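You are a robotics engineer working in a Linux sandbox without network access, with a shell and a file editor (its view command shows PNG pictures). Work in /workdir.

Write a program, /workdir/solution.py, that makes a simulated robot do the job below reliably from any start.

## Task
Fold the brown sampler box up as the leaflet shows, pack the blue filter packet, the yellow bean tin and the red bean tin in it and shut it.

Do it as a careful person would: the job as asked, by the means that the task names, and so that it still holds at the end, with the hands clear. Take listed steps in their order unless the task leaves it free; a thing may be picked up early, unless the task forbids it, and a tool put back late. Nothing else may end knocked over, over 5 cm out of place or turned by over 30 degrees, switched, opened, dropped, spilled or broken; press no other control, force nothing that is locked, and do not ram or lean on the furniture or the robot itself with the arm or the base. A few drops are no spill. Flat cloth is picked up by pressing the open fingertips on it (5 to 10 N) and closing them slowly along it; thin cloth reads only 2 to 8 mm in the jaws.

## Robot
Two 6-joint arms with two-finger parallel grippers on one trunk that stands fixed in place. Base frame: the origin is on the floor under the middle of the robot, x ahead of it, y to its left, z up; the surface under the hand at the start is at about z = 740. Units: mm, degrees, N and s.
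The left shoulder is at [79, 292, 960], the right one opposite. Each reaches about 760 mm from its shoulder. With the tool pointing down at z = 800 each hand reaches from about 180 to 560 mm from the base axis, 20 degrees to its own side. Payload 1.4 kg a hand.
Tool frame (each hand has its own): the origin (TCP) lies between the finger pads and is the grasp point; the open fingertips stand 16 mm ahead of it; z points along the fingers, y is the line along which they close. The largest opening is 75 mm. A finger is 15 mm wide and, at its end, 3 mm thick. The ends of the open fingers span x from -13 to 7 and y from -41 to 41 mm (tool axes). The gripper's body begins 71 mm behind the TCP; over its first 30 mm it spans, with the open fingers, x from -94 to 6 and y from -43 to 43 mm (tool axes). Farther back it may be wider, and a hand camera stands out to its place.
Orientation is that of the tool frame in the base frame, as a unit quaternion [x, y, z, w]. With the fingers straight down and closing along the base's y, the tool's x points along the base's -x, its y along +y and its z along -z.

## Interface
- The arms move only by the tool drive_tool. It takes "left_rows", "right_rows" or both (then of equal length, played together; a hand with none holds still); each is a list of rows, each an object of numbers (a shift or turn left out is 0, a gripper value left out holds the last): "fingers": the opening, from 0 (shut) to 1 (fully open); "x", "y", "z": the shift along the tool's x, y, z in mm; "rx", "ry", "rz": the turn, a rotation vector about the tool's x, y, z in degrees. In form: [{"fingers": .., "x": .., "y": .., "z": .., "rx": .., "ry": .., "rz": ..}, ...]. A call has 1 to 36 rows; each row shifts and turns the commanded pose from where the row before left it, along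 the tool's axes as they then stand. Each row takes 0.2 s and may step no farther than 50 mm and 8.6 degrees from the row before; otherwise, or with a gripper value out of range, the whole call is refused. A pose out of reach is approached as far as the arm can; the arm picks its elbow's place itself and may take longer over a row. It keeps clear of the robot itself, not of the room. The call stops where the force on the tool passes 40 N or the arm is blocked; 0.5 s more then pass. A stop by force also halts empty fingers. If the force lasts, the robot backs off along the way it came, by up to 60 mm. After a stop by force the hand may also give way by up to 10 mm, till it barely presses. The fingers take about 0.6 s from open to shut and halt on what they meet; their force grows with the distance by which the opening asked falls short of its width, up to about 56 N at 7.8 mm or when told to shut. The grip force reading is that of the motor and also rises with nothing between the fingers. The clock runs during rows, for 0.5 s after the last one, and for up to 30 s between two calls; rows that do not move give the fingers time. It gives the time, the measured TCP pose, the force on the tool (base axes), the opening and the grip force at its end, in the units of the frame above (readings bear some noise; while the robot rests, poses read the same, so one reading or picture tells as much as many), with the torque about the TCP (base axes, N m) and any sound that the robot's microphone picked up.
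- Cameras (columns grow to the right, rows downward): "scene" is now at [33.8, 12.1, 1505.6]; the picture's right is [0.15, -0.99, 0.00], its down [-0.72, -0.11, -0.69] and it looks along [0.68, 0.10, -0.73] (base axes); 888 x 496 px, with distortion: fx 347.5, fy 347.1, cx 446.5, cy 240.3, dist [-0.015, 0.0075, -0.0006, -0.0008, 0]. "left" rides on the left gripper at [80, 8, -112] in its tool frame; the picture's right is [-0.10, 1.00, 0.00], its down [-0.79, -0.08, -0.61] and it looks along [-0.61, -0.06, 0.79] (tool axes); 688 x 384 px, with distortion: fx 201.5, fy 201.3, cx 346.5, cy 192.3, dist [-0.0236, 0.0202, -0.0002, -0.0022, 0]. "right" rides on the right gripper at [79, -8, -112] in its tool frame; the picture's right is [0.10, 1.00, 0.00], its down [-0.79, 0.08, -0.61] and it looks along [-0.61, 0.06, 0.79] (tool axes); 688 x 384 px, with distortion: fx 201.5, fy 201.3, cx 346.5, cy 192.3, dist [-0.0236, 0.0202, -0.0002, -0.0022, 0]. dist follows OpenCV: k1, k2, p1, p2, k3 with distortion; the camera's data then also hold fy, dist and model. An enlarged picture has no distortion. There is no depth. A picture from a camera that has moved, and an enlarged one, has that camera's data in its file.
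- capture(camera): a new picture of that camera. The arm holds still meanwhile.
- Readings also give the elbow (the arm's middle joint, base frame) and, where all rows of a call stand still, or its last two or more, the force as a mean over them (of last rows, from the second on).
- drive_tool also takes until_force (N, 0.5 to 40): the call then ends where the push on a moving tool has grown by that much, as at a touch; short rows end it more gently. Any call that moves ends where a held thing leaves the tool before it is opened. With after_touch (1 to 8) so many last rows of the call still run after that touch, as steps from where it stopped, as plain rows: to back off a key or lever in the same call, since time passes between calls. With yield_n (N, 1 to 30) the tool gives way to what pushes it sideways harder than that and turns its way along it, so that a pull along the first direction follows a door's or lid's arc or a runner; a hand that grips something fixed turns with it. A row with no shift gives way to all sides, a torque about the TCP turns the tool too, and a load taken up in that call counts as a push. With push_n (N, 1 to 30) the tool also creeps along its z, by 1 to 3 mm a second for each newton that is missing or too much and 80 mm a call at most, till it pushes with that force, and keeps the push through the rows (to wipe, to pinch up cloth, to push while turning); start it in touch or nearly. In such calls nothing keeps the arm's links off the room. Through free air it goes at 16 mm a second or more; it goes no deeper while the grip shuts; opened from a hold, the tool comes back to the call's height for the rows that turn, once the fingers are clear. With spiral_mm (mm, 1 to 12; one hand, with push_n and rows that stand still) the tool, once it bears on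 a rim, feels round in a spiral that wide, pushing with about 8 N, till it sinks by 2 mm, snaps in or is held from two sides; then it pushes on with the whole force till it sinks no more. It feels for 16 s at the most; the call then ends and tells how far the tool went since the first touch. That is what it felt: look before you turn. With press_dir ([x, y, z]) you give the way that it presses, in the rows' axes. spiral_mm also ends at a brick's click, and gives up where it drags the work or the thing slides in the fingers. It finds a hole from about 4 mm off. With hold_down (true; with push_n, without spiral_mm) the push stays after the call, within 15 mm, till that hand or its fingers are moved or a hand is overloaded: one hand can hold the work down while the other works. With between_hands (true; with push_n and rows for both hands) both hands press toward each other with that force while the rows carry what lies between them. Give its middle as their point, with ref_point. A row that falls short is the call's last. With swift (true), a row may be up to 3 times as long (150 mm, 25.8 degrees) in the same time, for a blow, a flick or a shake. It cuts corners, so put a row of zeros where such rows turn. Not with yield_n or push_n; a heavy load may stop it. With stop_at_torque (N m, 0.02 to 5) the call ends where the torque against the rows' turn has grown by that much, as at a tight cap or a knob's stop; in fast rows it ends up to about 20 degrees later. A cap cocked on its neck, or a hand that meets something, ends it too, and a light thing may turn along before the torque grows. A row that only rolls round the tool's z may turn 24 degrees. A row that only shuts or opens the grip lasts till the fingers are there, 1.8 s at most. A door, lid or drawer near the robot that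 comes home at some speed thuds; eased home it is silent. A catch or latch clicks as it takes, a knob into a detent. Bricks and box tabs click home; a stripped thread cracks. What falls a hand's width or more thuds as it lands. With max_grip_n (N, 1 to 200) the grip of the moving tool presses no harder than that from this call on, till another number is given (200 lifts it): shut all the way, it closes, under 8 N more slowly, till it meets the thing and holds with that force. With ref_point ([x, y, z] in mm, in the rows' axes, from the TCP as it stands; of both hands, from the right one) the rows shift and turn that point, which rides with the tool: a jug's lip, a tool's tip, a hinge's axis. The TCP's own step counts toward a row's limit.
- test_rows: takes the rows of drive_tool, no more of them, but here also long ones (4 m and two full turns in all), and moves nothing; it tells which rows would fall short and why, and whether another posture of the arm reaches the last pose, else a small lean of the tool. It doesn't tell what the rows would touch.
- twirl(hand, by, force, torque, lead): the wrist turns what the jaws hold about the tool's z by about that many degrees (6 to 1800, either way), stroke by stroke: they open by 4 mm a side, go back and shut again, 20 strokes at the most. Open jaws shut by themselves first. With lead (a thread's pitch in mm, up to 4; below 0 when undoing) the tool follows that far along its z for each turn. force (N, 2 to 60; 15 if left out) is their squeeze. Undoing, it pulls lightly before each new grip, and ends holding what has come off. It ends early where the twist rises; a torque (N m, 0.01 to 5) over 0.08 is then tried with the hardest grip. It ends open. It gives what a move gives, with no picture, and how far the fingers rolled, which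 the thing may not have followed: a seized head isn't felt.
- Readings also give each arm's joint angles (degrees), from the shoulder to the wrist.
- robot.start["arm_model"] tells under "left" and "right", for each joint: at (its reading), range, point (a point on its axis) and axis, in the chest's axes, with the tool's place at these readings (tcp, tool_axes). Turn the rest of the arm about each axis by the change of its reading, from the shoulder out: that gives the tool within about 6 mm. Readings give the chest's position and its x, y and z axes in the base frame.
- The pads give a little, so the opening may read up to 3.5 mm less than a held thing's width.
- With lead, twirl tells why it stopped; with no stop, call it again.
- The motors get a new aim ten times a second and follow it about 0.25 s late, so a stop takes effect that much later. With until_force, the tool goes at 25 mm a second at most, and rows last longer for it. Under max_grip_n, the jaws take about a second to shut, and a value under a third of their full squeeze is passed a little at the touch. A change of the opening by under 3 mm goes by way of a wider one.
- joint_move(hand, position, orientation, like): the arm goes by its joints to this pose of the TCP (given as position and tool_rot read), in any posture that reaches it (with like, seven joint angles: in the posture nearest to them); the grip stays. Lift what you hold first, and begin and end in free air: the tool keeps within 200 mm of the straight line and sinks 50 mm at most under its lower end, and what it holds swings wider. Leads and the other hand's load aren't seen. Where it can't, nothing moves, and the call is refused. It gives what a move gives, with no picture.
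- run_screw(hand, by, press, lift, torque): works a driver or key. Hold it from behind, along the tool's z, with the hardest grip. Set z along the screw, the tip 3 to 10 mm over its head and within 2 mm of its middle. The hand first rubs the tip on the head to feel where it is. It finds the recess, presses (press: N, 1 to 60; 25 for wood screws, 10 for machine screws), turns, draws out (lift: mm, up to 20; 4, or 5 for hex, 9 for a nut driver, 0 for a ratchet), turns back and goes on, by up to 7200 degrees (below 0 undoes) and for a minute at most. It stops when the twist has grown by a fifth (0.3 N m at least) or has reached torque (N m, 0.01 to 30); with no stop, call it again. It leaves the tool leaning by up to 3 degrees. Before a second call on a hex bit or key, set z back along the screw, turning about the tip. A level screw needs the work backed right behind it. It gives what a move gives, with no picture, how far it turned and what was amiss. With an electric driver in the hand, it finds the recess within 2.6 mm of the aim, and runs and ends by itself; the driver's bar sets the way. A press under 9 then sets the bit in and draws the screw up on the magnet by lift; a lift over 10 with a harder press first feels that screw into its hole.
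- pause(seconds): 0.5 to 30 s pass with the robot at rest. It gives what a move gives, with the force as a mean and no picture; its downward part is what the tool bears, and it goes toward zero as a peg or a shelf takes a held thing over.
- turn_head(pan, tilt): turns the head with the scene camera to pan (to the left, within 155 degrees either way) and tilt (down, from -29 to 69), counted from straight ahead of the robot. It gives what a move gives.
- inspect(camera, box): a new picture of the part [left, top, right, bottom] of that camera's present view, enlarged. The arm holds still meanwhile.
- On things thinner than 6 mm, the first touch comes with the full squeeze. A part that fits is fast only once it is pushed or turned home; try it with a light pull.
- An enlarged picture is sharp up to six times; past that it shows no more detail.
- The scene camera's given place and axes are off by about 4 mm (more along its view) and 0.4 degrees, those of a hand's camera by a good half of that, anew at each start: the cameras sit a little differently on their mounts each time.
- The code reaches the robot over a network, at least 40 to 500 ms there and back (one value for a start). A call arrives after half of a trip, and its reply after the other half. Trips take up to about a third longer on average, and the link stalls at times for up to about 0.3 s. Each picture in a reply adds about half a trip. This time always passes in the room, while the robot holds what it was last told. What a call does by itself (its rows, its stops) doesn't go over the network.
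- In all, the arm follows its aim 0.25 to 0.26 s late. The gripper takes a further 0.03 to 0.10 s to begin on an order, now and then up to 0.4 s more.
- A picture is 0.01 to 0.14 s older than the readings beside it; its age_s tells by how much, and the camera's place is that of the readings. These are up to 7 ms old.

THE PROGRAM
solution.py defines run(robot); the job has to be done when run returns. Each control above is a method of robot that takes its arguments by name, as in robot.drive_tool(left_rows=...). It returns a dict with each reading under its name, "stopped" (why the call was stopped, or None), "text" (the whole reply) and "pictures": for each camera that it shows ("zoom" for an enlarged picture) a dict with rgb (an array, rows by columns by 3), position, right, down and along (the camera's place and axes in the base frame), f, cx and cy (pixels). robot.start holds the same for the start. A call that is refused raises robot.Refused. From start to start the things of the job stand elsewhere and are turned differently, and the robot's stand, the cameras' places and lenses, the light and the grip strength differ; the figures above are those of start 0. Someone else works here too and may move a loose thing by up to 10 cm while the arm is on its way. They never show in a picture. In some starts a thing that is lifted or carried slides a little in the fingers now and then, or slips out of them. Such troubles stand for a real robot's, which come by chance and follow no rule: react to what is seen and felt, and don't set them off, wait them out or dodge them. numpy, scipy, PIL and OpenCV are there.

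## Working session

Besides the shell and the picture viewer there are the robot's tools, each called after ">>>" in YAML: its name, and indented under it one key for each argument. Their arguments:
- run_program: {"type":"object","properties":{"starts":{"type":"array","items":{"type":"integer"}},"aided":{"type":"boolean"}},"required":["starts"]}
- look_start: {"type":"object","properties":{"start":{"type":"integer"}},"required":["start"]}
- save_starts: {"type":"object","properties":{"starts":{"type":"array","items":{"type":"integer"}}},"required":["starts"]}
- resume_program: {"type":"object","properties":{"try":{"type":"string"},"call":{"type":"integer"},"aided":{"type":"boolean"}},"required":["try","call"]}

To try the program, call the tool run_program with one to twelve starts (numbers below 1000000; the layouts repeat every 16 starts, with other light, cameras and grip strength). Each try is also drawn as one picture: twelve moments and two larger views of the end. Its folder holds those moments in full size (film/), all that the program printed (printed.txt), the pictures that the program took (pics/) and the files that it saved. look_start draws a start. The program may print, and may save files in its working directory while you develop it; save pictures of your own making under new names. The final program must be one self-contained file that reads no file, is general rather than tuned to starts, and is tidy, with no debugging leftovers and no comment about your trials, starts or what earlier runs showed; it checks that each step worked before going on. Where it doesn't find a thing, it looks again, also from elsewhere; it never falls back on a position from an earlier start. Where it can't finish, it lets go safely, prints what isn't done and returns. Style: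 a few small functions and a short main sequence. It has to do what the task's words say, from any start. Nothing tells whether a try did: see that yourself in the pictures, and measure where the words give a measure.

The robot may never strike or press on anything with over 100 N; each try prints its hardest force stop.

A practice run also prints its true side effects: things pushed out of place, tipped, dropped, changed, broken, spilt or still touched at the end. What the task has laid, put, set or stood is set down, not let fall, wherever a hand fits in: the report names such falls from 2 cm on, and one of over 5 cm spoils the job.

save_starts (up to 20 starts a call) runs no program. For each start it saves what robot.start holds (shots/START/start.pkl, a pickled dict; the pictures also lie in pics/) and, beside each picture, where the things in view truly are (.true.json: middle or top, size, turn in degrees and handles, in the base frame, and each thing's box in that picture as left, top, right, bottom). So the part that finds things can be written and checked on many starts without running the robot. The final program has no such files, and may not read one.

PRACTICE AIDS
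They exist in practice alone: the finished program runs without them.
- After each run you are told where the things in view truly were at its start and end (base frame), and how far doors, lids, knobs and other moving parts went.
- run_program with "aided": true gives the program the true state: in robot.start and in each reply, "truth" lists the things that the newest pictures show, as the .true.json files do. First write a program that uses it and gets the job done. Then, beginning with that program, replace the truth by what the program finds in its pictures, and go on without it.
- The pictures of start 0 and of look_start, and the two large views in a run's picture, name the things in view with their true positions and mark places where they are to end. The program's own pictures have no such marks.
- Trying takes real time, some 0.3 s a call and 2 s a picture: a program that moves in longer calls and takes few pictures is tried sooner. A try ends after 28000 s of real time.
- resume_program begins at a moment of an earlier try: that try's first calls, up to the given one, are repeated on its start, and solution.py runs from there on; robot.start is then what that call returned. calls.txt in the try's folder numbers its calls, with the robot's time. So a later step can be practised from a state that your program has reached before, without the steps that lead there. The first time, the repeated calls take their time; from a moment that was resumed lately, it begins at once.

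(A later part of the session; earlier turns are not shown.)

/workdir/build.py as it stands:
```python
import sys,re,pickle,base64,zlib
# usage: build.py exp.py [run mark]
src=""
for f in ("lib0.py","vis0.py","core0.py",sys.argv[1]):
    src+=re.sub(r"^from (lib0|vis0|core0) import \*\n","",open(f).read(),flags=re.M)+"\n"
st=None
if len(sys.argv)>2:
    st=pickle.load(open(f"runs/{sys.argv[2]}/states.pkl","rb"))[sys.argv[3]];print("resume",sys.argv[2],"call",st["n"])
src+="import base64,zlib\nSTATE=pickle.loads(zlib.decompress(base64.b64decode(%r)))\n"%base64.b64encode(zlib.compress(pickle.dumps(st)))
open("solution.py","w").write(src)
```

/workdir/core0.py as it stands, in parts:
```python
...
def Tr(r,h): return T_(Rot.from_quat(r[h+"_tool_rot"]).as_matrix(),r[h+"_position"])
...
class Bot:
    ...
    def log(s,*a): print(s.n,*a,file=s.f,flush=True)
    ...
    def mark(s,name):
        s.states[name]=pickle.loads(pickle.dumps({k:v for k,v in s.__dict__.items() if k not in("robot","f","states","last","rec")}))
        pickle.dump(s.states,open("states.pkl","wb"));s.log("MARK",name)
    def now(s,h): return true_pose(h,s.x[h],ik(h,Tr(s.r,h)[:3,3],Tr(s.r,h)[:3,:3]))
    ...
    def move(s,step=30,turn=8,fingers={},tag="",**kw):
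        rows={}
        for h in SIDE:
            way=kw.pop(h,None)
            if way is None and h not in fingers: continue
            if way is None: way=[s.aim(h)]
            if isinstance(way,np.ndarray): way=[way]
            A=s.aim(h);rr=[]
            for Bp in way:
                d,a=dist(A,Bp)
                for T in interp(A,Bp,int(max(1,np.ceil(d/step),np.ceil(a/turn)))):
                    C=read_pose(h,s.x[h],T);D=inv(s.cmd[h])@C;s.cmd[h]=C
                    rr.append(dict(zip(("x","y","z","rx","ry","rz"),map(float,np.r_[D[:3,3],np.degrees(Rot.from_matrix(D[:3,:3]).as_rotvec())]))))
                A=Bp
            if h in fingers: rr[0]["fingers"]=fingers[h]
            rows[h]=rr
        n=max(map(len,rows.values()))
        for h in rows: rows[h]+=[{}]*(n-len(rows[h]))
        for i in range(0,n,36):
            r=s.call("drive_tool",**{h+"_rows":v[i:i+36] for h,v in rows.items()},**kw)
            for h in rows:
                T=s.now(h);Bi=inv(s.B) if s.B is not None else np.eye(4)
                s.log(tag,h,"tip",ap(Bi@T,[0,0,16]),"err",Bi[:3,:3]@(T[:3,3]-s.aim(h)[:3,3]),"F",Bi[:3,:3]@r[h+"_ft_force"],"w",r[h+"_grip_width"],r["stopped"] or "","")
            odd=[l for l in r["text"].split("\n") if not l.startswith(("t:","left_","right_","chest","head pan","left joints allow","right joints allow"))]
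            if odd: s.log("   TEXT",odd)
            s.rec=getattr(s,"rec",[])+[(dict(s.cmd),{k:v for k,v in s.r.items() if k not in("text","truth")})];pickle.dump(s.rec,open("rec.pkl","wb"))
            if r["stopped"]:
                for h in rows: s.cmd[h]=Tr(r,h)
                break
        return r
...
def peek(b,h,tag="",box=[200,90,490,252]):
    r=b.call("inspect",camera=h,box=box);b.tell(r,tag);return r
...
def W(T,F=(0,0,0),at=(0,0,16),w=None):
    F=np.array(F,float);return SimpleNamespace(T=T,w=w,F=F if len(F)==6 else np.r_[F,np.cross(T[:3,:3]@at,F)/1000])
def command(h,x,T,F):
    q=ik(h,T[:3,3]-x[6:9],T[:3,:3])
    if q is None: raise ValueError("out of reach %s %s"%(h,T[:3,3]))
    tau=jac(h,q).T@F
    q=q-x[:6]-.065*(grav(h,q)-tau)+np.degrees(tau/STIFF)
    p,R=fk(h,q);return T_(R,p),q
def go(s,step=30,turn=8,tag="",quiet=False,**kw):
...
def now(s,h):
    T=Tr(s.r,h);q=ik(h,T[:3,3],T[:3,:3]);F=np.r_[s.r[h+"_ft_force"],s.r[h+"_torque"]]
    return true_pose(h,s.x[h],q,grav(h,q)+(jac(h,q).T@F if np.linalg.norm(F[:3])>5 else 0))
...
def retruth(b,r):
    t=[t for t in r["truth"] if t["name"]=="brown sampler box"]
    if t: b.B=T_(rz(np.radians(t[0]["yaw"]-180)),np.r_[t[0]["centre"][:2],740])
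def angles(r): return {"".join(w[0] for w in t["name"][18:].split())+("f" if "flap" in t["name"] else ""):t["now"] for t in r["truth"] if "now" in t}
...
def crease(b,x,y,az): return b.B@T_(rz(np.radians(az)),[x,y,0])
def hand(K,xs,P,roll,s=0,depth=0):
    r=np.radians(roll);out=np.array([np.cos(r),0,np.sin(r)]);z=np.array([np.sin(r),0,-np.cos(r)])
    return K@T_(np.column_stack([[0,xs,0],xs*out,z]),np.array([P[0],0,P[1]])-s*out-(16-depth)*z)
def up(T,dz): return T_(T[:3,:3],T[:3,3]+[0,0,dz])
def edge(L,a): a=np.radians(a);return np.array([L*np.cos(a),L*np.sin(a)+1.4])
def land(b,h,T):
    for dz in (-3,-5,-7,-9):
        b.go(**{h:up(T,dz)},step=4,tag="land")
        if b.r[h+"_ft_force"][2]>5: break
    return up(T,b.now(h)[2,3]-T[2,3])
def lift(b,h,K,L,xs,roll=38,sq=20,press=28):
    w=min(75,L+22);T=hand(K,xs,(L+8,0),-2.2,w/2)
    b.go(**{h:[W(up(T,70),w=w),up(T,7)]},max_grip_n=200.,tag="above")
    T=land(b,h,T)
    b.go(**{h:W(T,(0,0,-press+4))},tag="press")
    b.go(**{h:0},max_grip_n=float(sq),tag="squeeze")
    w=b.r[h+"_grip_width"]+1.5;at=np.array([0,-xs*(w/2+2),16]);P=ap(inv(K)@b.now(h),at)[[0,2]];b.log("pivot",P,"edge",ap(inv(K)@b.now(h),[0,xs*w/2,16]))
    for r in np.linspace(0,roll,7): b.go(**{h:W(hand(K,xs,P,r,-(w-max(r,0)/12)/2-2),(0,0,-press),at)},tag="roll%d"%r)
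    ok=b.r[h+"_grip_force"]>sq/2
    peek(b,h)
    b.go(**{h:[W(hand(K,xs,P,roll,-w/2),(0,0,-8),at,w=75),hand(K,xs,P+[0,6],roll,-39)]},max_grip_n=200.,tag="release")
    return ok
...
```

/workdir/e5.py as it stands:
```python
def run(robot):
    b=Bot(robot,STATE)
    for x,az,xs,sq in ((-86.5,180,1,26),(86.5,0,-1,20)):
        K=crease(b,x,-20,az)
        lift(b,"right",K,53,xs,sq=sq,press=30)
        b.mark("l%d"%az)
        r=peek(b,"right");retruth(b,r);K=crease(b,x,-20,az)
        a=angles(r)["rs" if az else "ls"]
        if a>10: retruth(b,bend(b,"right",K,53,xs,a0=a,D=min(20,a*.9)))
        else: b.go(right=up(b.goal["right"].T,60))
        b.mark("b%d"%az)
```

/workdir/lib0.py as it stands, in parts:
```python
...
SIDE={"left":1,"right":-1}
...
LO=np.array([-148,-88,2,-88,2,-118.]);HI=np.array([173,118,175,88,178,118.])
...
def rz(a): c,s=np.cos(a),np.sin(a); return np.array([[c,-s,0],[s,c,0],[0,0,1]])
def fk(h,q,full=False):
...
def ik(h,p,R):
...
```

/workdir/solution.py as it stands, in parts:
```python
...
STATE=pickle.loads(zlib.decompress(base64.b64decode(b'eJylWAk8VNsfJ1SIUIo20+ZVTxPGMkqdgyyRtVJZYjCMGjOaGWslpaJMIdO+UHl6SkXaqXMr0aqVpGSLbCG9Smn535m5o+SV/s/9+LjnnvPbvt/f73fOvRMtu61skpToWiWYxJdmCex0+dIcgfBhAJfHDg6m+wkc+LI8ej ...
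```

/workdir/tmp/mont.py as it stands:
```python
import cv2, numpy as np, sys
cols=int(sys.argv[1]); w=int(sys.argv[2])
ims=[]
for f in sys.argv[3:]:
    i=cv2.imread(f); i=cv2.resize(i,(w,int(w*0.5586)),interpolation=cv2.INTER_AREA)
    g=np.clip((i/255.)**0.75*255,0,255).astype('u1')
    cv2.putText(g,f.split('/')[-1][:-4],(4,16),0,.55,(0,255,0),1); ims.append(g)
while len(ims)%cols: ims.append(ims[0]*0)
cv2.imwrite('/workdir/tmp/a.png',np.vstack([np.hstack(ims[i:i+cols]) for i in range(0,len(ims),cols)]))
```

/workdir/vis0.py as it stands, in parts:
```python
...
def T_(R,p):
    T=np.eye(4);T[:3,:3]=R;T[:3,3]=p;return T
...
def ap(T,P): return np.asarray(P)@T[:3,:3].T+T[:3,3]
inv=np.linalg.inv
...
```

>>> resume_program:
  try: "006_start6"
  call: 48
  aided: true

```text
start 6: the program ran to its end; ended at 122 s after 31 calls; force stops 2, the hardest at 42 N; side effects: none; picture: runs/019_start6/film.png
truly, at the start (base frame, mm): brown sampler box middle [429.0, -128.0, 741.0], turned 177.0 degrees; blue filter packet middle [647.0, -15.0, 749.0], turned -3.0 degrees; brown sampler box inside top [429.0, -130.0, 743.0], turned 177.0 degrees; yellow bean tin middle [262.0, 92.0, 750.0], turned 103.0 degrees; red bean tin middle [657.0, 79.0, 750.0], turned -140.0 degrees; brown sampler box right side middle [316.0, -122.0, 741.0], turned to 0.0 degrees (shut 90.0, open 0.0); brown sampler box right back ear middle [310.0, -239.0, 741.0], turned to 0.0 degrees (shut 90.0, open 0.0); brown sampler box back wall middle [423.0, -246.0, 741.0], turned to -0.0 degrees (shut 90.0, open 0.0); brown sampler box right front ear middle [323.0, -5.0, 741.0], turned to -0.0 degrees (shut 90.0, open 0.0); brown sampler box front wall middle [436.0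, -10.0, 741.0], turned to -0.0 degrees (shut 90.0, open 0.0); brown sampler box left side middle [542.0, -135.0, 741.0], turned to 0.0 degrees (shut 90.0, open 0.0); brown sampler box left back ear middle [535.0, -252.0, 741.0], turned to 0.0 degrees (shut 90.0, open 0.0); brown sampler box right lid wing middle [313.0, -357.0, 741.0], turned to 0.0 degrees (shut 90.0, open 0.0); brown sampler box inner wall middle [439.0, 49.0, 741.0], turned to -0.0 degrees (shut 90.0, open 0.0); brown sampler box wall top middle [438.0, 20.0, 741.0], turned to -0.0 degrees (shut 90.0, open 0.0); brown sampler box lid middle [416.0, -359.0, 741.0], turned to 0.0 degrees (shut 90.0, open 0.0)
truly, at the end (base frame, mm): brown sampler box middle [431.0, -128.0, 741.0], turned 177.0 degrees; blue filter packet middle [647.0, -15.0, 749.0], turned -3.0 degrees; brown sampler box inside top [431.0, -130.0, 743.0], turned 177.0 degrees; yellow bean tin middle [262.0, 92.0, 750.0], turned 103.0 degrees; red bean tin middle [657.0, 79.0, 750.0], turned -140.0 degrees; brown sampler box left side middle [544.0, -135.0, 742.0], turned to 1.3 degrees (shut 90.0, open 0.0); brown sampler box left back ear middle [537.0, -252.0, 742.0], turned to 0.1 degrees (shut 90.0, open 0.0); brown sampler box back wall middle [424.0, -246.0, 742.0], turned to 0.0 degrees (shut 90.0, open 0.0); brown sampler box left front ear middle [551.0, -18.0, 742.0], turned to 0.2 degrees (shut 90.0, open 0.0); brown sampler box front wall middle [438.0, -10.0, 742.0], turned to 0.1 degrees (shut 90.0, open 0.0); brown sampler box wall top middle [440.0, 20.0, 742.0], turned to -0.0 degrees (shut 90.0, open 0.0); brown sampler box right side middle [318.0, -121.0, 742.0], turned to 1.6 degrees (shut 90.0, open 0.0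); brown sampler box inner wall middle [442.0, 49.0, 742.0], turned to -0.0 degrees (shut 90.0, open 0.0); brown sampler box left lid wing middle [520.0, -369.0, 742.0], turned to 0.0 degrees (shut 90.0, open 0.0); brown sampler box right back ear middle [311.0, -239.0, 742.0], turned to 0.1 degrees (shut 90.0, open 0.0); brown sampler box lid middle [417.0, -359.0, 742.0], turned to -0.0 degrees (shut 90.0, open 0.0)
truly, parts that move: brown sampler box right side turns from 90 (shut) to 0 (open) degrees: 0 at the start, 0 to 16.8 on the way, 1.6 at the end; brown sampler box right back ear turns from 90 (shut) to 0 (open) degrees: 0 at the start, 0 to 0.1 on the way, 0.1 at the end; brown sampler box back wall turns from 90 (shut) to 0 (open) degrees: -0 at the start, -0 to 0.2 on the way, 0 at the end; brown sampler box right front ear turns from 90 (shut) to 0 (open) degrees: -0 at the start, -0 to 0.1 on the way, 0.1 at the end; brown sampler box front wall turns from 90 (shut) to 0 (open) degrees: -0 at the start, -0 to 0.3 on the way, 0.1 at the end; brown sampler box left side turns from 90 (shut) to 0 (open) degrees: 0 at the start, 0 to 2.2 on the way, 1.3 at the end; brown sampler box left back ear turns from 90 (shut) to 0 (open) degrees: 0 at the start, 0 to 0.1 on the way, 0.1 at the end; brown sampler box right lid wing turns from 90 (shut) to 0 (open) degrees: 0 at the start, 0 to 0.1 on the way, 0.1 at the end
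```

```bash
cd /workdir; d=$(ls -d runs/* | tail -1); cat $d/log.txt; python3 tmp/mont.py 4 400 $d/pics/*zoom.png
```

```text
49 above r tip [-110.1  -19.7   10.2] err [-0.1  0.3  1.8] 0.2 F [-0.3  0.6  1.3] w 75.1 g 0.0 
50 land r tip [-109.8  -19.9    0.1] err [0.2 0.1 1.6] 0.4 F [-1.1 -0.7  2.6] w 75.1 g 0.0 
51 land r tip [-109.8  -19.6    0.3] err [0.2 0.4 3.8] 0.2 F [-1.5 -0.4  6.9] w 75.1 g 0.1 
52 press r tip [-110.5  -18.5    0.3] err [-0.5  1.5  0.1] 0.5 F [ 2.1  1.5 26.4] w 74.9 g 0.1 
53 squeeze r tip [-109.9  -17.2    1. ] err [0.1 2.8 0.7] 0.3 F [-2.8  2.2 28.1] w 62.0 g 21.3 
53 pivot [-10.3   2.3] edge [55.1 -2.9 -0.3]
54 roll0 r tip [-112.4  -19.     1.1] err [-2.4  1.  -1.3] 0.5 F [-1.3  2.2 26.1] w 61.8 g 25.0 
55 roll6 r tip [-111.4  -19.3    4.7] err [-2.   0.7 -1.3] 0.3 F [-1.6  2.5 26.9] w 61.7 g 22.8 
56 roll12 r tip [-112.9  -18.3    8.4] err [-4.3  1.7 -1.3] 1.1 F [ 0.2  0.8 26.7] w 52.7 g 13.5 
57 roll19 r tip [-103.9  -17.     6.1] err [ 3.5  3.  -7. ] 1.7 F [ 1.2  0.5 21. ] w 25.0 g 0.1 
58 roll25 r tip [-95.2 -15.9   1.7] err [ 10.5   4.1 -14.6] 3.2 F [ 1.  -0.3 15. ] w 0.3 g 38.8 
59 roll31 r tip [-95.9 -16.9   1.3] err [  7.9   3.1 -18. ] 3.3 F [-3.9 -2.9 15.1] w 0.3 g 40.0 
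60 roll38 r tip [-94.  -17.7   0.8] err [  7.5   2.3 -21.4] 3.0 F [-5.4 -3.1 14.7] w 0.3 g 39.8 
61    SEE  rs=1.4 | [-8.4  2.9  1. ] 0 0
62 release r tip [-111.   -20.7   33.8] err [-4.  -0.7  1.5] 1.0 F [ 4.4  1.8 -1.4] w 74.7 g 0.0 
62 MARK l180
63    SEE  rs=1.5 | [1.7 1.5 2. ] -1 0
63 LIMIT right -2.823220326732823
64    TEXT ['right hand out of reach, approached as far as the arm can: row 2 (row 2: joint 4 at its end (1 is at the shoulder); short by 11.0 mm and 0.0 degrees)']
64  r tip [-111.1  -23.1   78.7] err [ -2.8  -0.2 -13.7] 0.6 F [ 1.7  0.5 -1.6] w 74.7 g 0.1 
64 MARK b180
64 LIMIT right -2.0585832947459437
65 above r tip [108.8 -20.1   0.1] err [-1.2 -0.1 -8.4] 0.6 F [ 0.6 -0.6  1.4] w 74.7 g 0.0 
66 land r tip [110.9 -19.5   1.3] err [0.9 0.5 2.8] 1.1 F [ 6.2  2.9 10.6] w 74.6 g 0.0 
67 press r tip [108.5 -19.4  -3.8] err [-1.5  0.6 -5.1] 0.3 F [ 4.1  2.  32. ] w 74.5 g 0.0 
68 squeeze r tip [108.6 -19.9   0.1] err [0. 0. 0.] 0.0 F [ 2.   2.5 12.8] w 70.6 g 0.6 stopped in row 1 (right hand): the force on the tool passed its limit at 40 N (the reading
68 pivot [-15.9   1.5] edge [58.1 -0.  -1.1]
69 roll0 r tip [108.  -19.1  -1.7] err [-0.6  0.9 -3.2] 0.3 F [ 5.1  2.  37.1] w 70.6 g 0.5 
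70 roll6 r tip [106.7 -19.    2. ] err [-1.4  1.  -3.6] 0.5 F [ 1.9  3.  37.7] w 70.2 g 0.1 
71 roll12 r tip [105.8 -18.8   7.1] err [-1.3  1.2 -2.6] 0.4 F [ 2.9  3.4 38.8] w 69.7 g 0.1 
72 roll19 r tip [104.9 -18.9  10.6] err [-0.9  1.1 -3. ] 0.8 F [ 0.5  2.  38.6] w 71.4 g 0.1 
73 roll25 r tip [107.1 -21.2  18. ] err [0. 0. 0.] 0.0 F [-3.6  0.  14.3] w 70.9 g 0.1 stopped in row 1 (right hand): the force on the tool passed its limit at 42 N (the reading
74 roll31 r tip [100.2 -18.3  17.5] err [-1.6  1.7 -3.2] 0.4 F [ 2.3  1.6 33.7] w 69.8 g 0.2 
75 roll38 r tip [ 97.7 -18.8  20.1] err [-1.6  1.2 -3.8] 0.3 F [ 0.7  1.4 33.5] w 69.2 g 0.0 
76    SEE  ls=1.3 rs=1.6 | [ 3.1 -0.8  1. ] 0 0
77 release r tip [ 99.8 -20.5  25.6] err [-1.5 -0.5 -5.9] 0.2 F [ 1.9 -0.5 -0.3] w 74.8 g 0.0 
77 MARK l0
78    SEE  ls=1.3 rs=1.6 | [ 1.1 -0.9  1. ] 0 0
79  r tip [ 92.4 -21.2  77.5] err [ -7.8  -2.1 -14. ] 2.8 F [-1.8 -0.9 -2.4] w 74.8 g 0.0 
79 MARK b0
```

```bash
cd /workdir; python3 - <<'E'
s=open('core0.py').read()
s=s.replace("b.go(**{h:0},max_grip_n=float(sq)","b.go(**{h:L-5},max_grip_n=float(sq)")
s=s.replace("    p,R=fk(h,q);return T_(R,p),q","    p,R=fk(h,np.clip(q,LO+1.5,HI-1.5));return T_(R,p),q")
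s=s.replace('''        if r["stopped"]:
            for h in rows: s.cmd[h]=Tr(r,h);s.goal''','''        if r["stopped"] or "out of reach" in r["text"]:
            for h in rows: s.cmd[h]=Tr(r,h);s.goal''')
s=s.replace("hand(K,xs,P+[0,6],roll,-39)]","hand(K,xs,P+[0,6],roll,-39),hand(K,xs,P+[0,12],10,-39)]")
open('core0.py','w').write(s)
E
sed -i 's/180,1,26),(86.5,0,-1,20)/180,1,16),(86.5,0,-1,13)/; s/press=30/press=28/' e5.py
python3 build.py e5.py 006_start6 cal
```

```text
resume 006_start6 call 48
```

>>> resume_program:
  try: "006_start6"
  call: 48
  aided: true

```text
start 6: the program crashed; ended at 115 s after 24 calls; force stops 0; side effects: none; picture: runs/020_start6/film.png
truly, at the start (base frame, mm): brown sampler box middle [429.0, -128.0, 741.0], turned 177.0 degrees; blue filter packet middle [647.0, -15.0, 749.0], turned -3.0 degrees; brown sampler box inside top [429.0, -130.0, 743.0], turned 177.0 degrees; yellow bean tin middle [262.0, 92.0, 750.0], turned 103.0 degrees; red bean tin middle [657.0, 79.0, 750.0], turned -140.0 degrees; brown sampler box right side middle [316.0, -122.0, 741.0], turned to 0.0 degrees (shut 90.0, open 0.0); brown sampler box right back ear middle [310.0, -239.0, 741.0], turned to 0.0 degrees (shut 90.0, open 0.0); brown sampler box back wall middle [423.0, -246.0, 741.0], turned to -0.0 degrees (shut 90.0, open 0.0); brown sampler box right front ear middle [323.0, -5.0, 741.0], turned to -0.0 degrees (shut 90.0, open 0.0); brown sampler box front wall middle [436.0, -10.0, 741.0], turned to -0.0 degrees (shut 90.0, open 0.0); brown sampler box left side middle [542.0, -135.0, 741.0], turned to 0.0 degrees (shut 90.0, open 0.0); brown sampler box left back ear middle [535.0, -252.0, 741.0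], turned to 0.0 degrees (shut 90.0, open 0.0); brown sampler box right lid wing middle [313.0, -357.0, 741.0], turned to 0.0 degrees (shut 90.0, open 0.0); brown sampler box inner wall middle [439.0, 49.0, 741.0], turned to -0.0 degrees (shut 90.0, open 0.0); brown sampler box wall top middle [438.0, 20.0, 741.0], turned to -0.0 degrees (shut 90.0, open 0.0); brown sampler box lid middle [416.0, -359.0, 741.0], turned to 0.0 degrees (shut 90.0, open 0.0)
truly, at the end (base frame, mm): brown sampler box middle [441.0, -130.0, 741.0], turned 176.0 degrees; blue filter packet middle [647.0, -15.0, 749.0], turned -3.0 degrees; brown sampler box inside top [441.0, -132.0, 743.0], turned 176.0 degrees; yellow bean tin middle [262.0, 92.0, 750.0], turned 103.0 degrees; red bean tin middle [657.0, 79.0, 750.0], turned -140.0 degrees; brown sampler box right side middle [329.0, -123.0, 747.0], turned to 11.5 degrees (shut 90.0, open 0.0); brown sampler box right back ear middle [321.0, -240.0, 747.0], turned to 0.1 degrees (shut 90.0, open 0.0); brown sampler box right front ear middle [337.0, -5.0, 747.0], turned to -0.0 degrees (shut 90.0, open 0.0); brown sampler box back wall middle [433.0, -248.0, 741.0], turned to 0.0 degrees (shut 90.0, open 0.0); brown sampler box front wall middle [449.0, -12.0, 742.0], turned to 0.1 degrees (shut 90.0, open 0.0); brown sampler box wall top middle [451.0, 18.0, 742.0], turned to -0.0 degrees (shut 90.0, open 0.0); brown sampler box right lid wing middle [323.0, -358.0, 742.0], turned to 0.1 degrees (shut 90.0, open 0.0); brown sampler box left side middle [554.0, -137.0, 742.0], turned to 0.1 degrees (shut 90.0, open 0.0); brown sampler box inner wall middle [453.0, 47.0, 742.0], turned to -0.0 degrees (shut 90.0, open 0.0); brown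 sampler box lid middle [426.0, -361.0, 741.0], turned to -0.0 degrees (shut 90.0, open 0.0); brown sampler box left back ear middle [546.0, -255.0, 742.0], turned to 0.3 degrees (shut 90.0, open 0.0)
truly, parts that move: brown sampler box right side turns from 90 (shut) to 0 (open) degrees: 0 at the start, 0 to 38.9 on the way, 11.5 at the end; brown sampler box right back ear turns from 90 (shut) to 0 (open) degrees: 0 at the start, 0 to 0.1 on the way, 0.1 at the end; brown sampler box back wall turns from 90 (shut) to 0 (open) degrees: -0 at the start, -0 to 0.2 on the way, 0 at the end; brown sampler box right front ear turns from 90 (shut) to 0 (open) degrees: -0 at the start, -0 to -0 on the way, -0 at the end; brown sampler box front wall turns from 90 (shut) to 0 (open) degrees: -0 at the start, -0 to 0.3 on the way, 0.1 at the end; brown sampler box left side turns from 90 (shut) to 0 (open) degrees: 0 at the start, 0 to 0.1 on the way, 0.1 at the end; brown sampler box left back ear turns from 90 (shut) to 0 (open) degrees: 0 at the start, 0 to 0.3 on the way, 0.3 at the end; brown sampler box right lid wing turns from 90 (shut) to 0 (open) degrees: 0 at the start, 0 to 0.1 on the way, 0.1 at the end
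Traceback (most recent call last):
  File "solution.py", line 358, in run
    lift(b,"right",K,53,xs,sq=sq,press=28)
    ~~~~^^^^^^^^^^^^^^^^^^^^^^^^^^^^^^^^^^
  File "solution.py", line 331, in lift
    b.go(**{h:[W(up(T,70),w=w),up(T,7)]},max_grip_n=200.,tag="above")
    ~~~~^^^^^^^^^^^^^^^^^^^^^^^^^^^^^^^^^^^^^^^^^^^^^^^^^^^^^^^^^^^^^
  File "solution.py", line 279, in go
    C,q=command(h,s.x[h],T,A.F+(Bp.F-A.F)*(i+1)/n);worst=min(worst,(q-LO).min(),(HI-q).min());d,a=dist(s.cmd[h],C)
        ~~~~~~~^^^^^^^^^^^^^^^^^^^^^^^^^^^^^^^^^^^
  File "solution.py", line 263, in command
    if q is None: raise ValueError("out of reach %s %s"%(h,T[:3,3]))
                  ^^^^^^^^^^^^^^^^^^^^^^^^^^^^^^^^^^^^^^^^^^^^^^^^^^
ValueError: out of reach right [ 550.  -157.7  827.4]
```

```bash
cd /workdir; d=$(ls -d runs/* | tail -1); cat $d/log.txt; python3 tmp/mont.py 4 400 $d/pics/*zoom.png
```

```text
49 above r tip [-110.1  -19.7   10.2] err [-0.1  0.3  1.8] 0.2 F [-0.3  0.6  1.3] w 75.1 g 0.0 
50 land r tip [-109.8  -19.9    0.3] err [0.2 0.1 1.8] 0.4 F [-0.6 -0.4  1.8] w 75.1 g 0.0 
51 land r tip [-109.8  -19.5    0.3] err [0.2 0.5 3.9] 0.2 F [-1.4 -0.4  6.4] w 75.1 g 0.1 
52 press r tip [-109.8  -17.8    0.6] err [0.2 2.2 0.3] 0.7 F [ 0.2  0.5 25.9] w 74.7 g 0.0 
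53 squeeze r tip [-108.9  -17.5    1. ] err [1.2 2.5 0.7] 0.3 F [-1.6  2.1 27.6] w 64.9 g 12.7 
53 pivot [-12.8   2.4] edge [55.5 -2.7 -0.3]
54 roll0 r tip [-111.1  -18.9    1.3] err [-2.2  1.1 -1.1] 0.5 F [-2.5  2.9 26. ] w 64.8 g 12.6 
55 roll6 r tip [-110.   -19.     5.2] err [-1.6  1.  -1.1] 0.7 F [-3.1  2.8 28.3] w 64.2 g 14.5 
56 roll12 r tip [-107.   -18.3    9.5] err [ 0.5  1.7 -0.6] 0.1 F [-1.2  1.2 27. ] w 64.1 g 15.0 
57 roll19 r tip [-105.1  -18.    12.7] err [ 1.1  2.  -0.9] 0.6 F [-1.5  1.8 28.7] w 63.0 g 13.9 
58 roll25 r tip [-104.5  -17.9   15.6] err [ 0.   2.1 -1.5] 0.6 F [-0.3  2.7 28.3] w 59.7 g 10.8 
59 roll31 r tip [-104.9  -19.1   17.1] err [-2.4  0.9 -3.1] 0.4 F [-1.8  0.3 25.4] w 55.7 g 7.4 
60 roll38 r tip [-101.3  -19.2   16.5] err [-1.1  0.8 -6.6] 0.4 F [-2.6 -0.9 22.6] w 47.3 g 0.0 
61    SEE  rs=14.2 | [-3.2  0.2  1. ] 0 0
62 release r tip [-111.8  -21.    20.8] err [ 0.3 -1.  -0.4] 0.3 F [ 2.1  2.2 -1.2] w 75.0 g 0.0 
62 MARK l180
63    SEE  rs=14.2 | [-0.2  0.4  1. ] 0 0
64 straddle r tip [-107.7  -22.1    8.7] err [-2.1 -2.1 -1.1] 0.8 F [ 2.1  2.3 -1.7] w 47.8 g 0.1 
65    SEE  rs=12.1 | [ 5.  -0.7  1. ] -1 0
66 raise r tip [-94.8 -20.4  43.4] err [ 0.8 -0.4  0.8] 0.6 F [-2.5 -1.8  0.6] w 0.1 g 39.6 
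67    SEE  rs=11.5 | [12.1 -1.4  1. ] -1 0
68 over r tip [-70.5 -20.9  37.1] err [-2.8 -0.9  0.2] 0.4 F [-4.1 -2.7  1.9] w 0.1 g 40.6 
69    SEE  rs=11.5 | [12.1 -1.4  1. ] -1 0
70 back r tip [-86.8 -20.9  41.1] err [-0.3 -0.9 -0.5] 0.5 F [ 2.3  2.2 -1.6] w 0.1 g 39.7 
71 off r tip [-88.1 -21.8  90.4] err [-1.6 -1.8 -1.2] 0.5 F [-0.1 -0.4 -1.9] w 30.1 g 0.1 
72    SEE  rs=11.5 | [12.1 -1.4  1. ] -1 0
72 MARK b180
```

```bash
cd /workdir; python3 - <<'E'
s=open('core0.py').read()
s=s[:s.index("def lift(b,h,K")]
s=s.replace("C,q=command(h,s.x[h],T,","C,q=command(h,s.x[h],within(h,s.x[h],T),")
s+='''
def within(h,x,T):
    tip=ap(T,[0,0,16]);out=tip-[60,300*SIDE[h],0];ax=np.cross([0,0,-1],out);ax/=np.linalg.norm(ax)
    for a in range(0,70):
        R=Rot.from_rotvec(ax*np.radians(a)).as_matrix()@T[:3,:3];U=T_(R,tip-R@[0,0,16])
        q=ik(h,U[:3,3]-x[6:9],R)
        if q is not None and q[2]-x[2]>28 and q[3]-x[3]<86: return U
    return T
def span(L,u,D,r):
    r=np.radians(r);p=np.array([u-D*np.sin(r),1.4+D*np.cos(r)]);d=p@[np.cos(r),np.sin(r)]
    return -d+np.sqrt(d*d-p@p+L*L)
def lift(b,h,K,L,xs,a0=0,roll=38,press=27):
    e=edge(L,a0);w=min(75,L+24);T=hand(K,xs,(e[0]+8,0),-2.2,w/2)
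    b.go(**{h:[W(up(T,e[1]+25),w=w),up(T,7)]},max_grip_n=200.,tag="above")
    T=land(b,h,T)
    b.go(**{h:W(T,(0,0,-press+3))},tag="press")
    b.go(**{h:e[0]-3},max_grip_n=14.,tag="squeeze")
    w=b.r[h+"_grip_width"];at=np.array([0,-xs*(w/2+2),16]);P=ap(inv(K)@b.now(h),at)[[0,2]];b.log("pivot",P,"edge",ap(inv(K)@b.now(h),[0,xs*w/2,16]))
    u=e[0]-w-2;D=e[1]-2.5;way=[];cmd=w;slide=5 if a0<8 else 2
    for r in np.linspace(0,roll,9):
        s=slide*r/roll;v=span(L,u+s,D,r)
        new=None
        if r==0 or v-2-2.5<cmd: new=cmd=min(cmd-3.1,v-2-3)
        way.append(W(hand(K,xs,P+[s,0],r,-v/2-1),(0,0,-press),at,w=new))
    b.log([(x.w) for x in way])
    b.go(**{h:way},max_grip_n=200.,tag="roll")
    ok=b.r[h+"_grip_force"]>3
    peek(b,h);P=P+[slide,0]
    b.go(**{h:[W(hand(K,xs,P,roll,-v/2),(0,0,-8),at,w=75),hand(K,xs,P+[-4,6],roll,-39),hand(K,xs,P+[-4,12],15,-39)]},tag="release")
    return ok
def bend(b,h,K,L,xs,a0,over=118,tilt=15,D=22,M=.3):
    def width(a): m=np.radians(90-tilt-a);return D*np.tan(m)+2.8/np.cos(m)
    w=width(a0);T=hand(K,xs,edge(L,a0),-tilt,w/2,D)
    b.go(**{h:[W(hand(K,xs,edge(L,a0),-tilt,w/2,-5),w=w+24),T]},tag="straddle")
    b.go(**{h:0},max_grip_n=12.,tag="grip");peek(b,h)
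    way=[W(hand(K,xs,edge(L,a)+[0,2],-tilt,width(a)/2,D)) for a in np.linspace(a0,90-tilt,4)]
    way[0].w=0
    b.go(**{h:way},step=8,max_grip_n=200.,tag="raise");peek(b,h)
    way=[W(hand(K,xs,edge(L,a),a-90,0,D),np.r_[0,0,-2,-M*K[:3,1]]) for a in np.linspace(90-tilt,over,7)[1:]]
    b.go(**{h:way},tag="over");peek(b,h)
    T=hand(K,xs,edge(L,90),0,0,D)
    b.go(**{h:[hand(K,xs,edge(L,(over+90)/2),(over-90)/2,0,D),T]},tag="back")
    b.go(**{h:[30,T,up(T,50)]},tag="off");return peek(b,h)
def fold(b,h,name,x,y,az,L,xs,over=118):
    a=0
    for i in range(4):
        lift(b,h,crease(b,x,y,az),L,xs,a)
        r=peek(b,h);retruth(b,r);a=angles(r)[name]
        if a>33: break
    b.mark(name+"_lifted")
    retruth(b,bend(b,h,crease(b,x,y,az),L,xs,a,over))
    b.mark(name)
def drag(b,h,goal,at=(0,-80)):
    P=lambda B:B@hand(T_(rz(np.pi),[*at,0]),1,(0,2.8),0)
    b.go(**{h:[W(up(P(b.B),40),w=75),up(P(b.B),7)]})
    T=land(b,h,P(b.B));dz=T[2,3]-P(b.B)[2,3]
    b.go(**{h:W(T,(0,0,-12))})
    b.go(**{h:W(up(P(goal),dz),(0,0,-12))},step=15,turn=4,tag="drag")
    b.go(**{h:[up(P(goal),dz),up(P(goal),50)]});b.B=goal
    retruth(b,peek(b,h))
'''
open('core0.py','w').write(s)
E
cat > e5.py <<'E'
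def run(robot):
    b=Bot(robot,STATE)
    drag(b,"right",T_(np.eye(3),[385,-150,740]))
    b.mark("dragged")
    fold(b,"right","rs",-86.5,-30,180,53,1)
    b.go(right=hand(crease(b,86.5,-30,0),-1,(0,90),0),step=40)
    fold(b,"right","ls",86.5,-30,0,53,-1)
E
python3 build.py e5.py 006_start6 cal
```

```text
resume 006_start6 call 48
```

>>> resume_program:
  try: "006_start6"
  call: 48
  aided: true

```text
start 6: the program ran to its end; ended at 266 s after 107 calls; force stops 3, the hardest at 48 N; side effects: none; picture: runs/021_start6/film.png
truly, at the start (base frame, mm): brown sampler box middle [429.0, -128.0, 741.0], turned 177.0 degrees; blue filter packet middle [647.0, -15.0, 749.0], turned -3.0 degrees; brown sampler box inside top [429.0, -130.0, 743.0], turned 177.0 degrees; yellow bean tin middle [262.0, 92.0, 750.0], turned 103.0 degrees; red bean tin middle [657.0, 79.0, 750.0], turned -140.0 degrees; brown sampler box right side middle [316.0, -122.0, 741.0], turned to 0.0 degrees (shut 90.0, open 0.0); brown sampler box right back ear middle [310.0, -239.0, 741.0], turned to 0.0 degrees (shut 90.0, open 0.0); brown sampler box back wall middle [423.0, -246.0, 741.0], turned to -0.0 degrees (shut 90.0, open 0.0); brown sampler box right front ear middle [323.0, -5.0, 741.0], turned to -0.0 degrees (shut 90.0, open 0.0); brown sampler box front wall middle [436.0, -10.0, 741.0], turned to -0.0 degrees (shut 90.0, open 0.0); brown sampler box left side middle [542.0, -135.0, 741.0], turned to 0.0 degrees (shut 90.0, open 0.0); brown sampler box left back ear middle [535.0, -252.0, 741.0], turned to 0.0 degrees (shut 90.0, open 0.0); brown sampler box right lid wing middle [313.0, -357.0, 741.0], turned to 0.0 degrees (shut 90.0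, open 0.0); brown sampler box inner wall middle [439.0, 49.0, 741.0], turned to -0.0 degrees (shut 90.0, open 0.0); brown sampler box wall top middle [438.0, 20.0, 741.0], turned to -0.0 degrees (shut 90.0, open 0.0); brown sampler box lid middle [416.0, -359.0, 741.0], turned to 0.0 degrees (shut 90.0, open 0.0)
truly, at the end (base frame, mm): brown sampler box middle [416.0, -149.0, 742.0], turned 176.0 degrees; blue filter packet middle [647.0, -15.0, 749.0], turned -3.0 degrees; brown sampler box inside top [416.0, -151.0, 743.0], turned 176.0 degrees; yellow bean tin middle [262.0, 92.0, 750.0], turned 103.0 degrees; red bean tin middle [657.0, 79.0, 750.0], turned -140.0 degrees; brown sampler box left side middle [515.0, -157.0, 765.0], turned to 61.2 degrees (shut 90.0, open 0.0); brown sampler box left back ear middle [507.0, -274.0, 765.0], turned to 0.3 degrees (shut 90.0, open 0.0); brown sampler box back wall middle [408.0, -267.0, 742.0], turned to -0.0 degrees (shut 90.0, open 0.0); brown sampler box left front ear middle [524.0, -39.0, 765.0], turned to 0.3 degrees (shut 90.0, open 0.0); brown sampler box front wall middle [425.0, -31.0, 742.0], turned to 0.2 degrees (shut 90.0, open 0.0); brown sampler box right side middle [316.0, -142.0, 764.0], turned to 58.8 degrees (shut 90.0, open 0.0); brown sampler box left lid wing middle [502.0, -391.0, 742.0], turned to 0.1 degrees (shut 90.0, open 0.0); brown sampler box right back ear middle [308.0, -259.0, 764.0], turned to 0.1 degrees (shut 90.0, open 0.0); brown sampler box wall top middle [427.0, -2.0, 742.0], turned to -0.1 degrees (shut 90.0, open 0.0); brown sampler box lid middle [399.0, -380.0, 741.0], turned to 0.0 degrees (shut 90.0, open 0.0); brown sampler box inner wall middle [429.0, 28.0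, 742.0], turned to -0.1 degrees (shut 90.0, open 0.0)
truly, parts that move: brown sampler box right side turns from 90 (shut) to 0 (open) degrees: 0 at the start, 0 to 117.2 on the way, 58.8 at the end; brown sampler box right back ear turns from 90 (shut) to 0 (open) degrees: 0 at the start, 0 to 0.1 on the way, 0.1 at the end; brown sampler box back wall turns from 90 (shut) to 0 (open) degrees: -0 at the start, -0 to 0.4 on the way, -0 at the end; brown sampler box right front ear turns from 90 (shut) to 0 (open) degrees: -0 at the start, -0.1 to -0 on the way, -0.1 at the end; brown sampler box front wall turns from 90 (shut) to 0 (open) degrees: -0 at the start, -0 to 0.8 on the way, 0.2 at the end; brown sampler box left side turns from 90 (shut) to 0 (open) degrees: 0 at the start, 0 to 119.1 on the way, 61.2 at the end; brown sampler box left back ear turns from 90 (shut) to 0 (open) degrees: 0 at the start, 0 to 0.4 on the way, 0.3 at the end; brown sampler box right lid wing turns from 90 (shut) to 0 (open) degrees: 0 at the start, 0 to 0.1 on the way, 0 at the end
```

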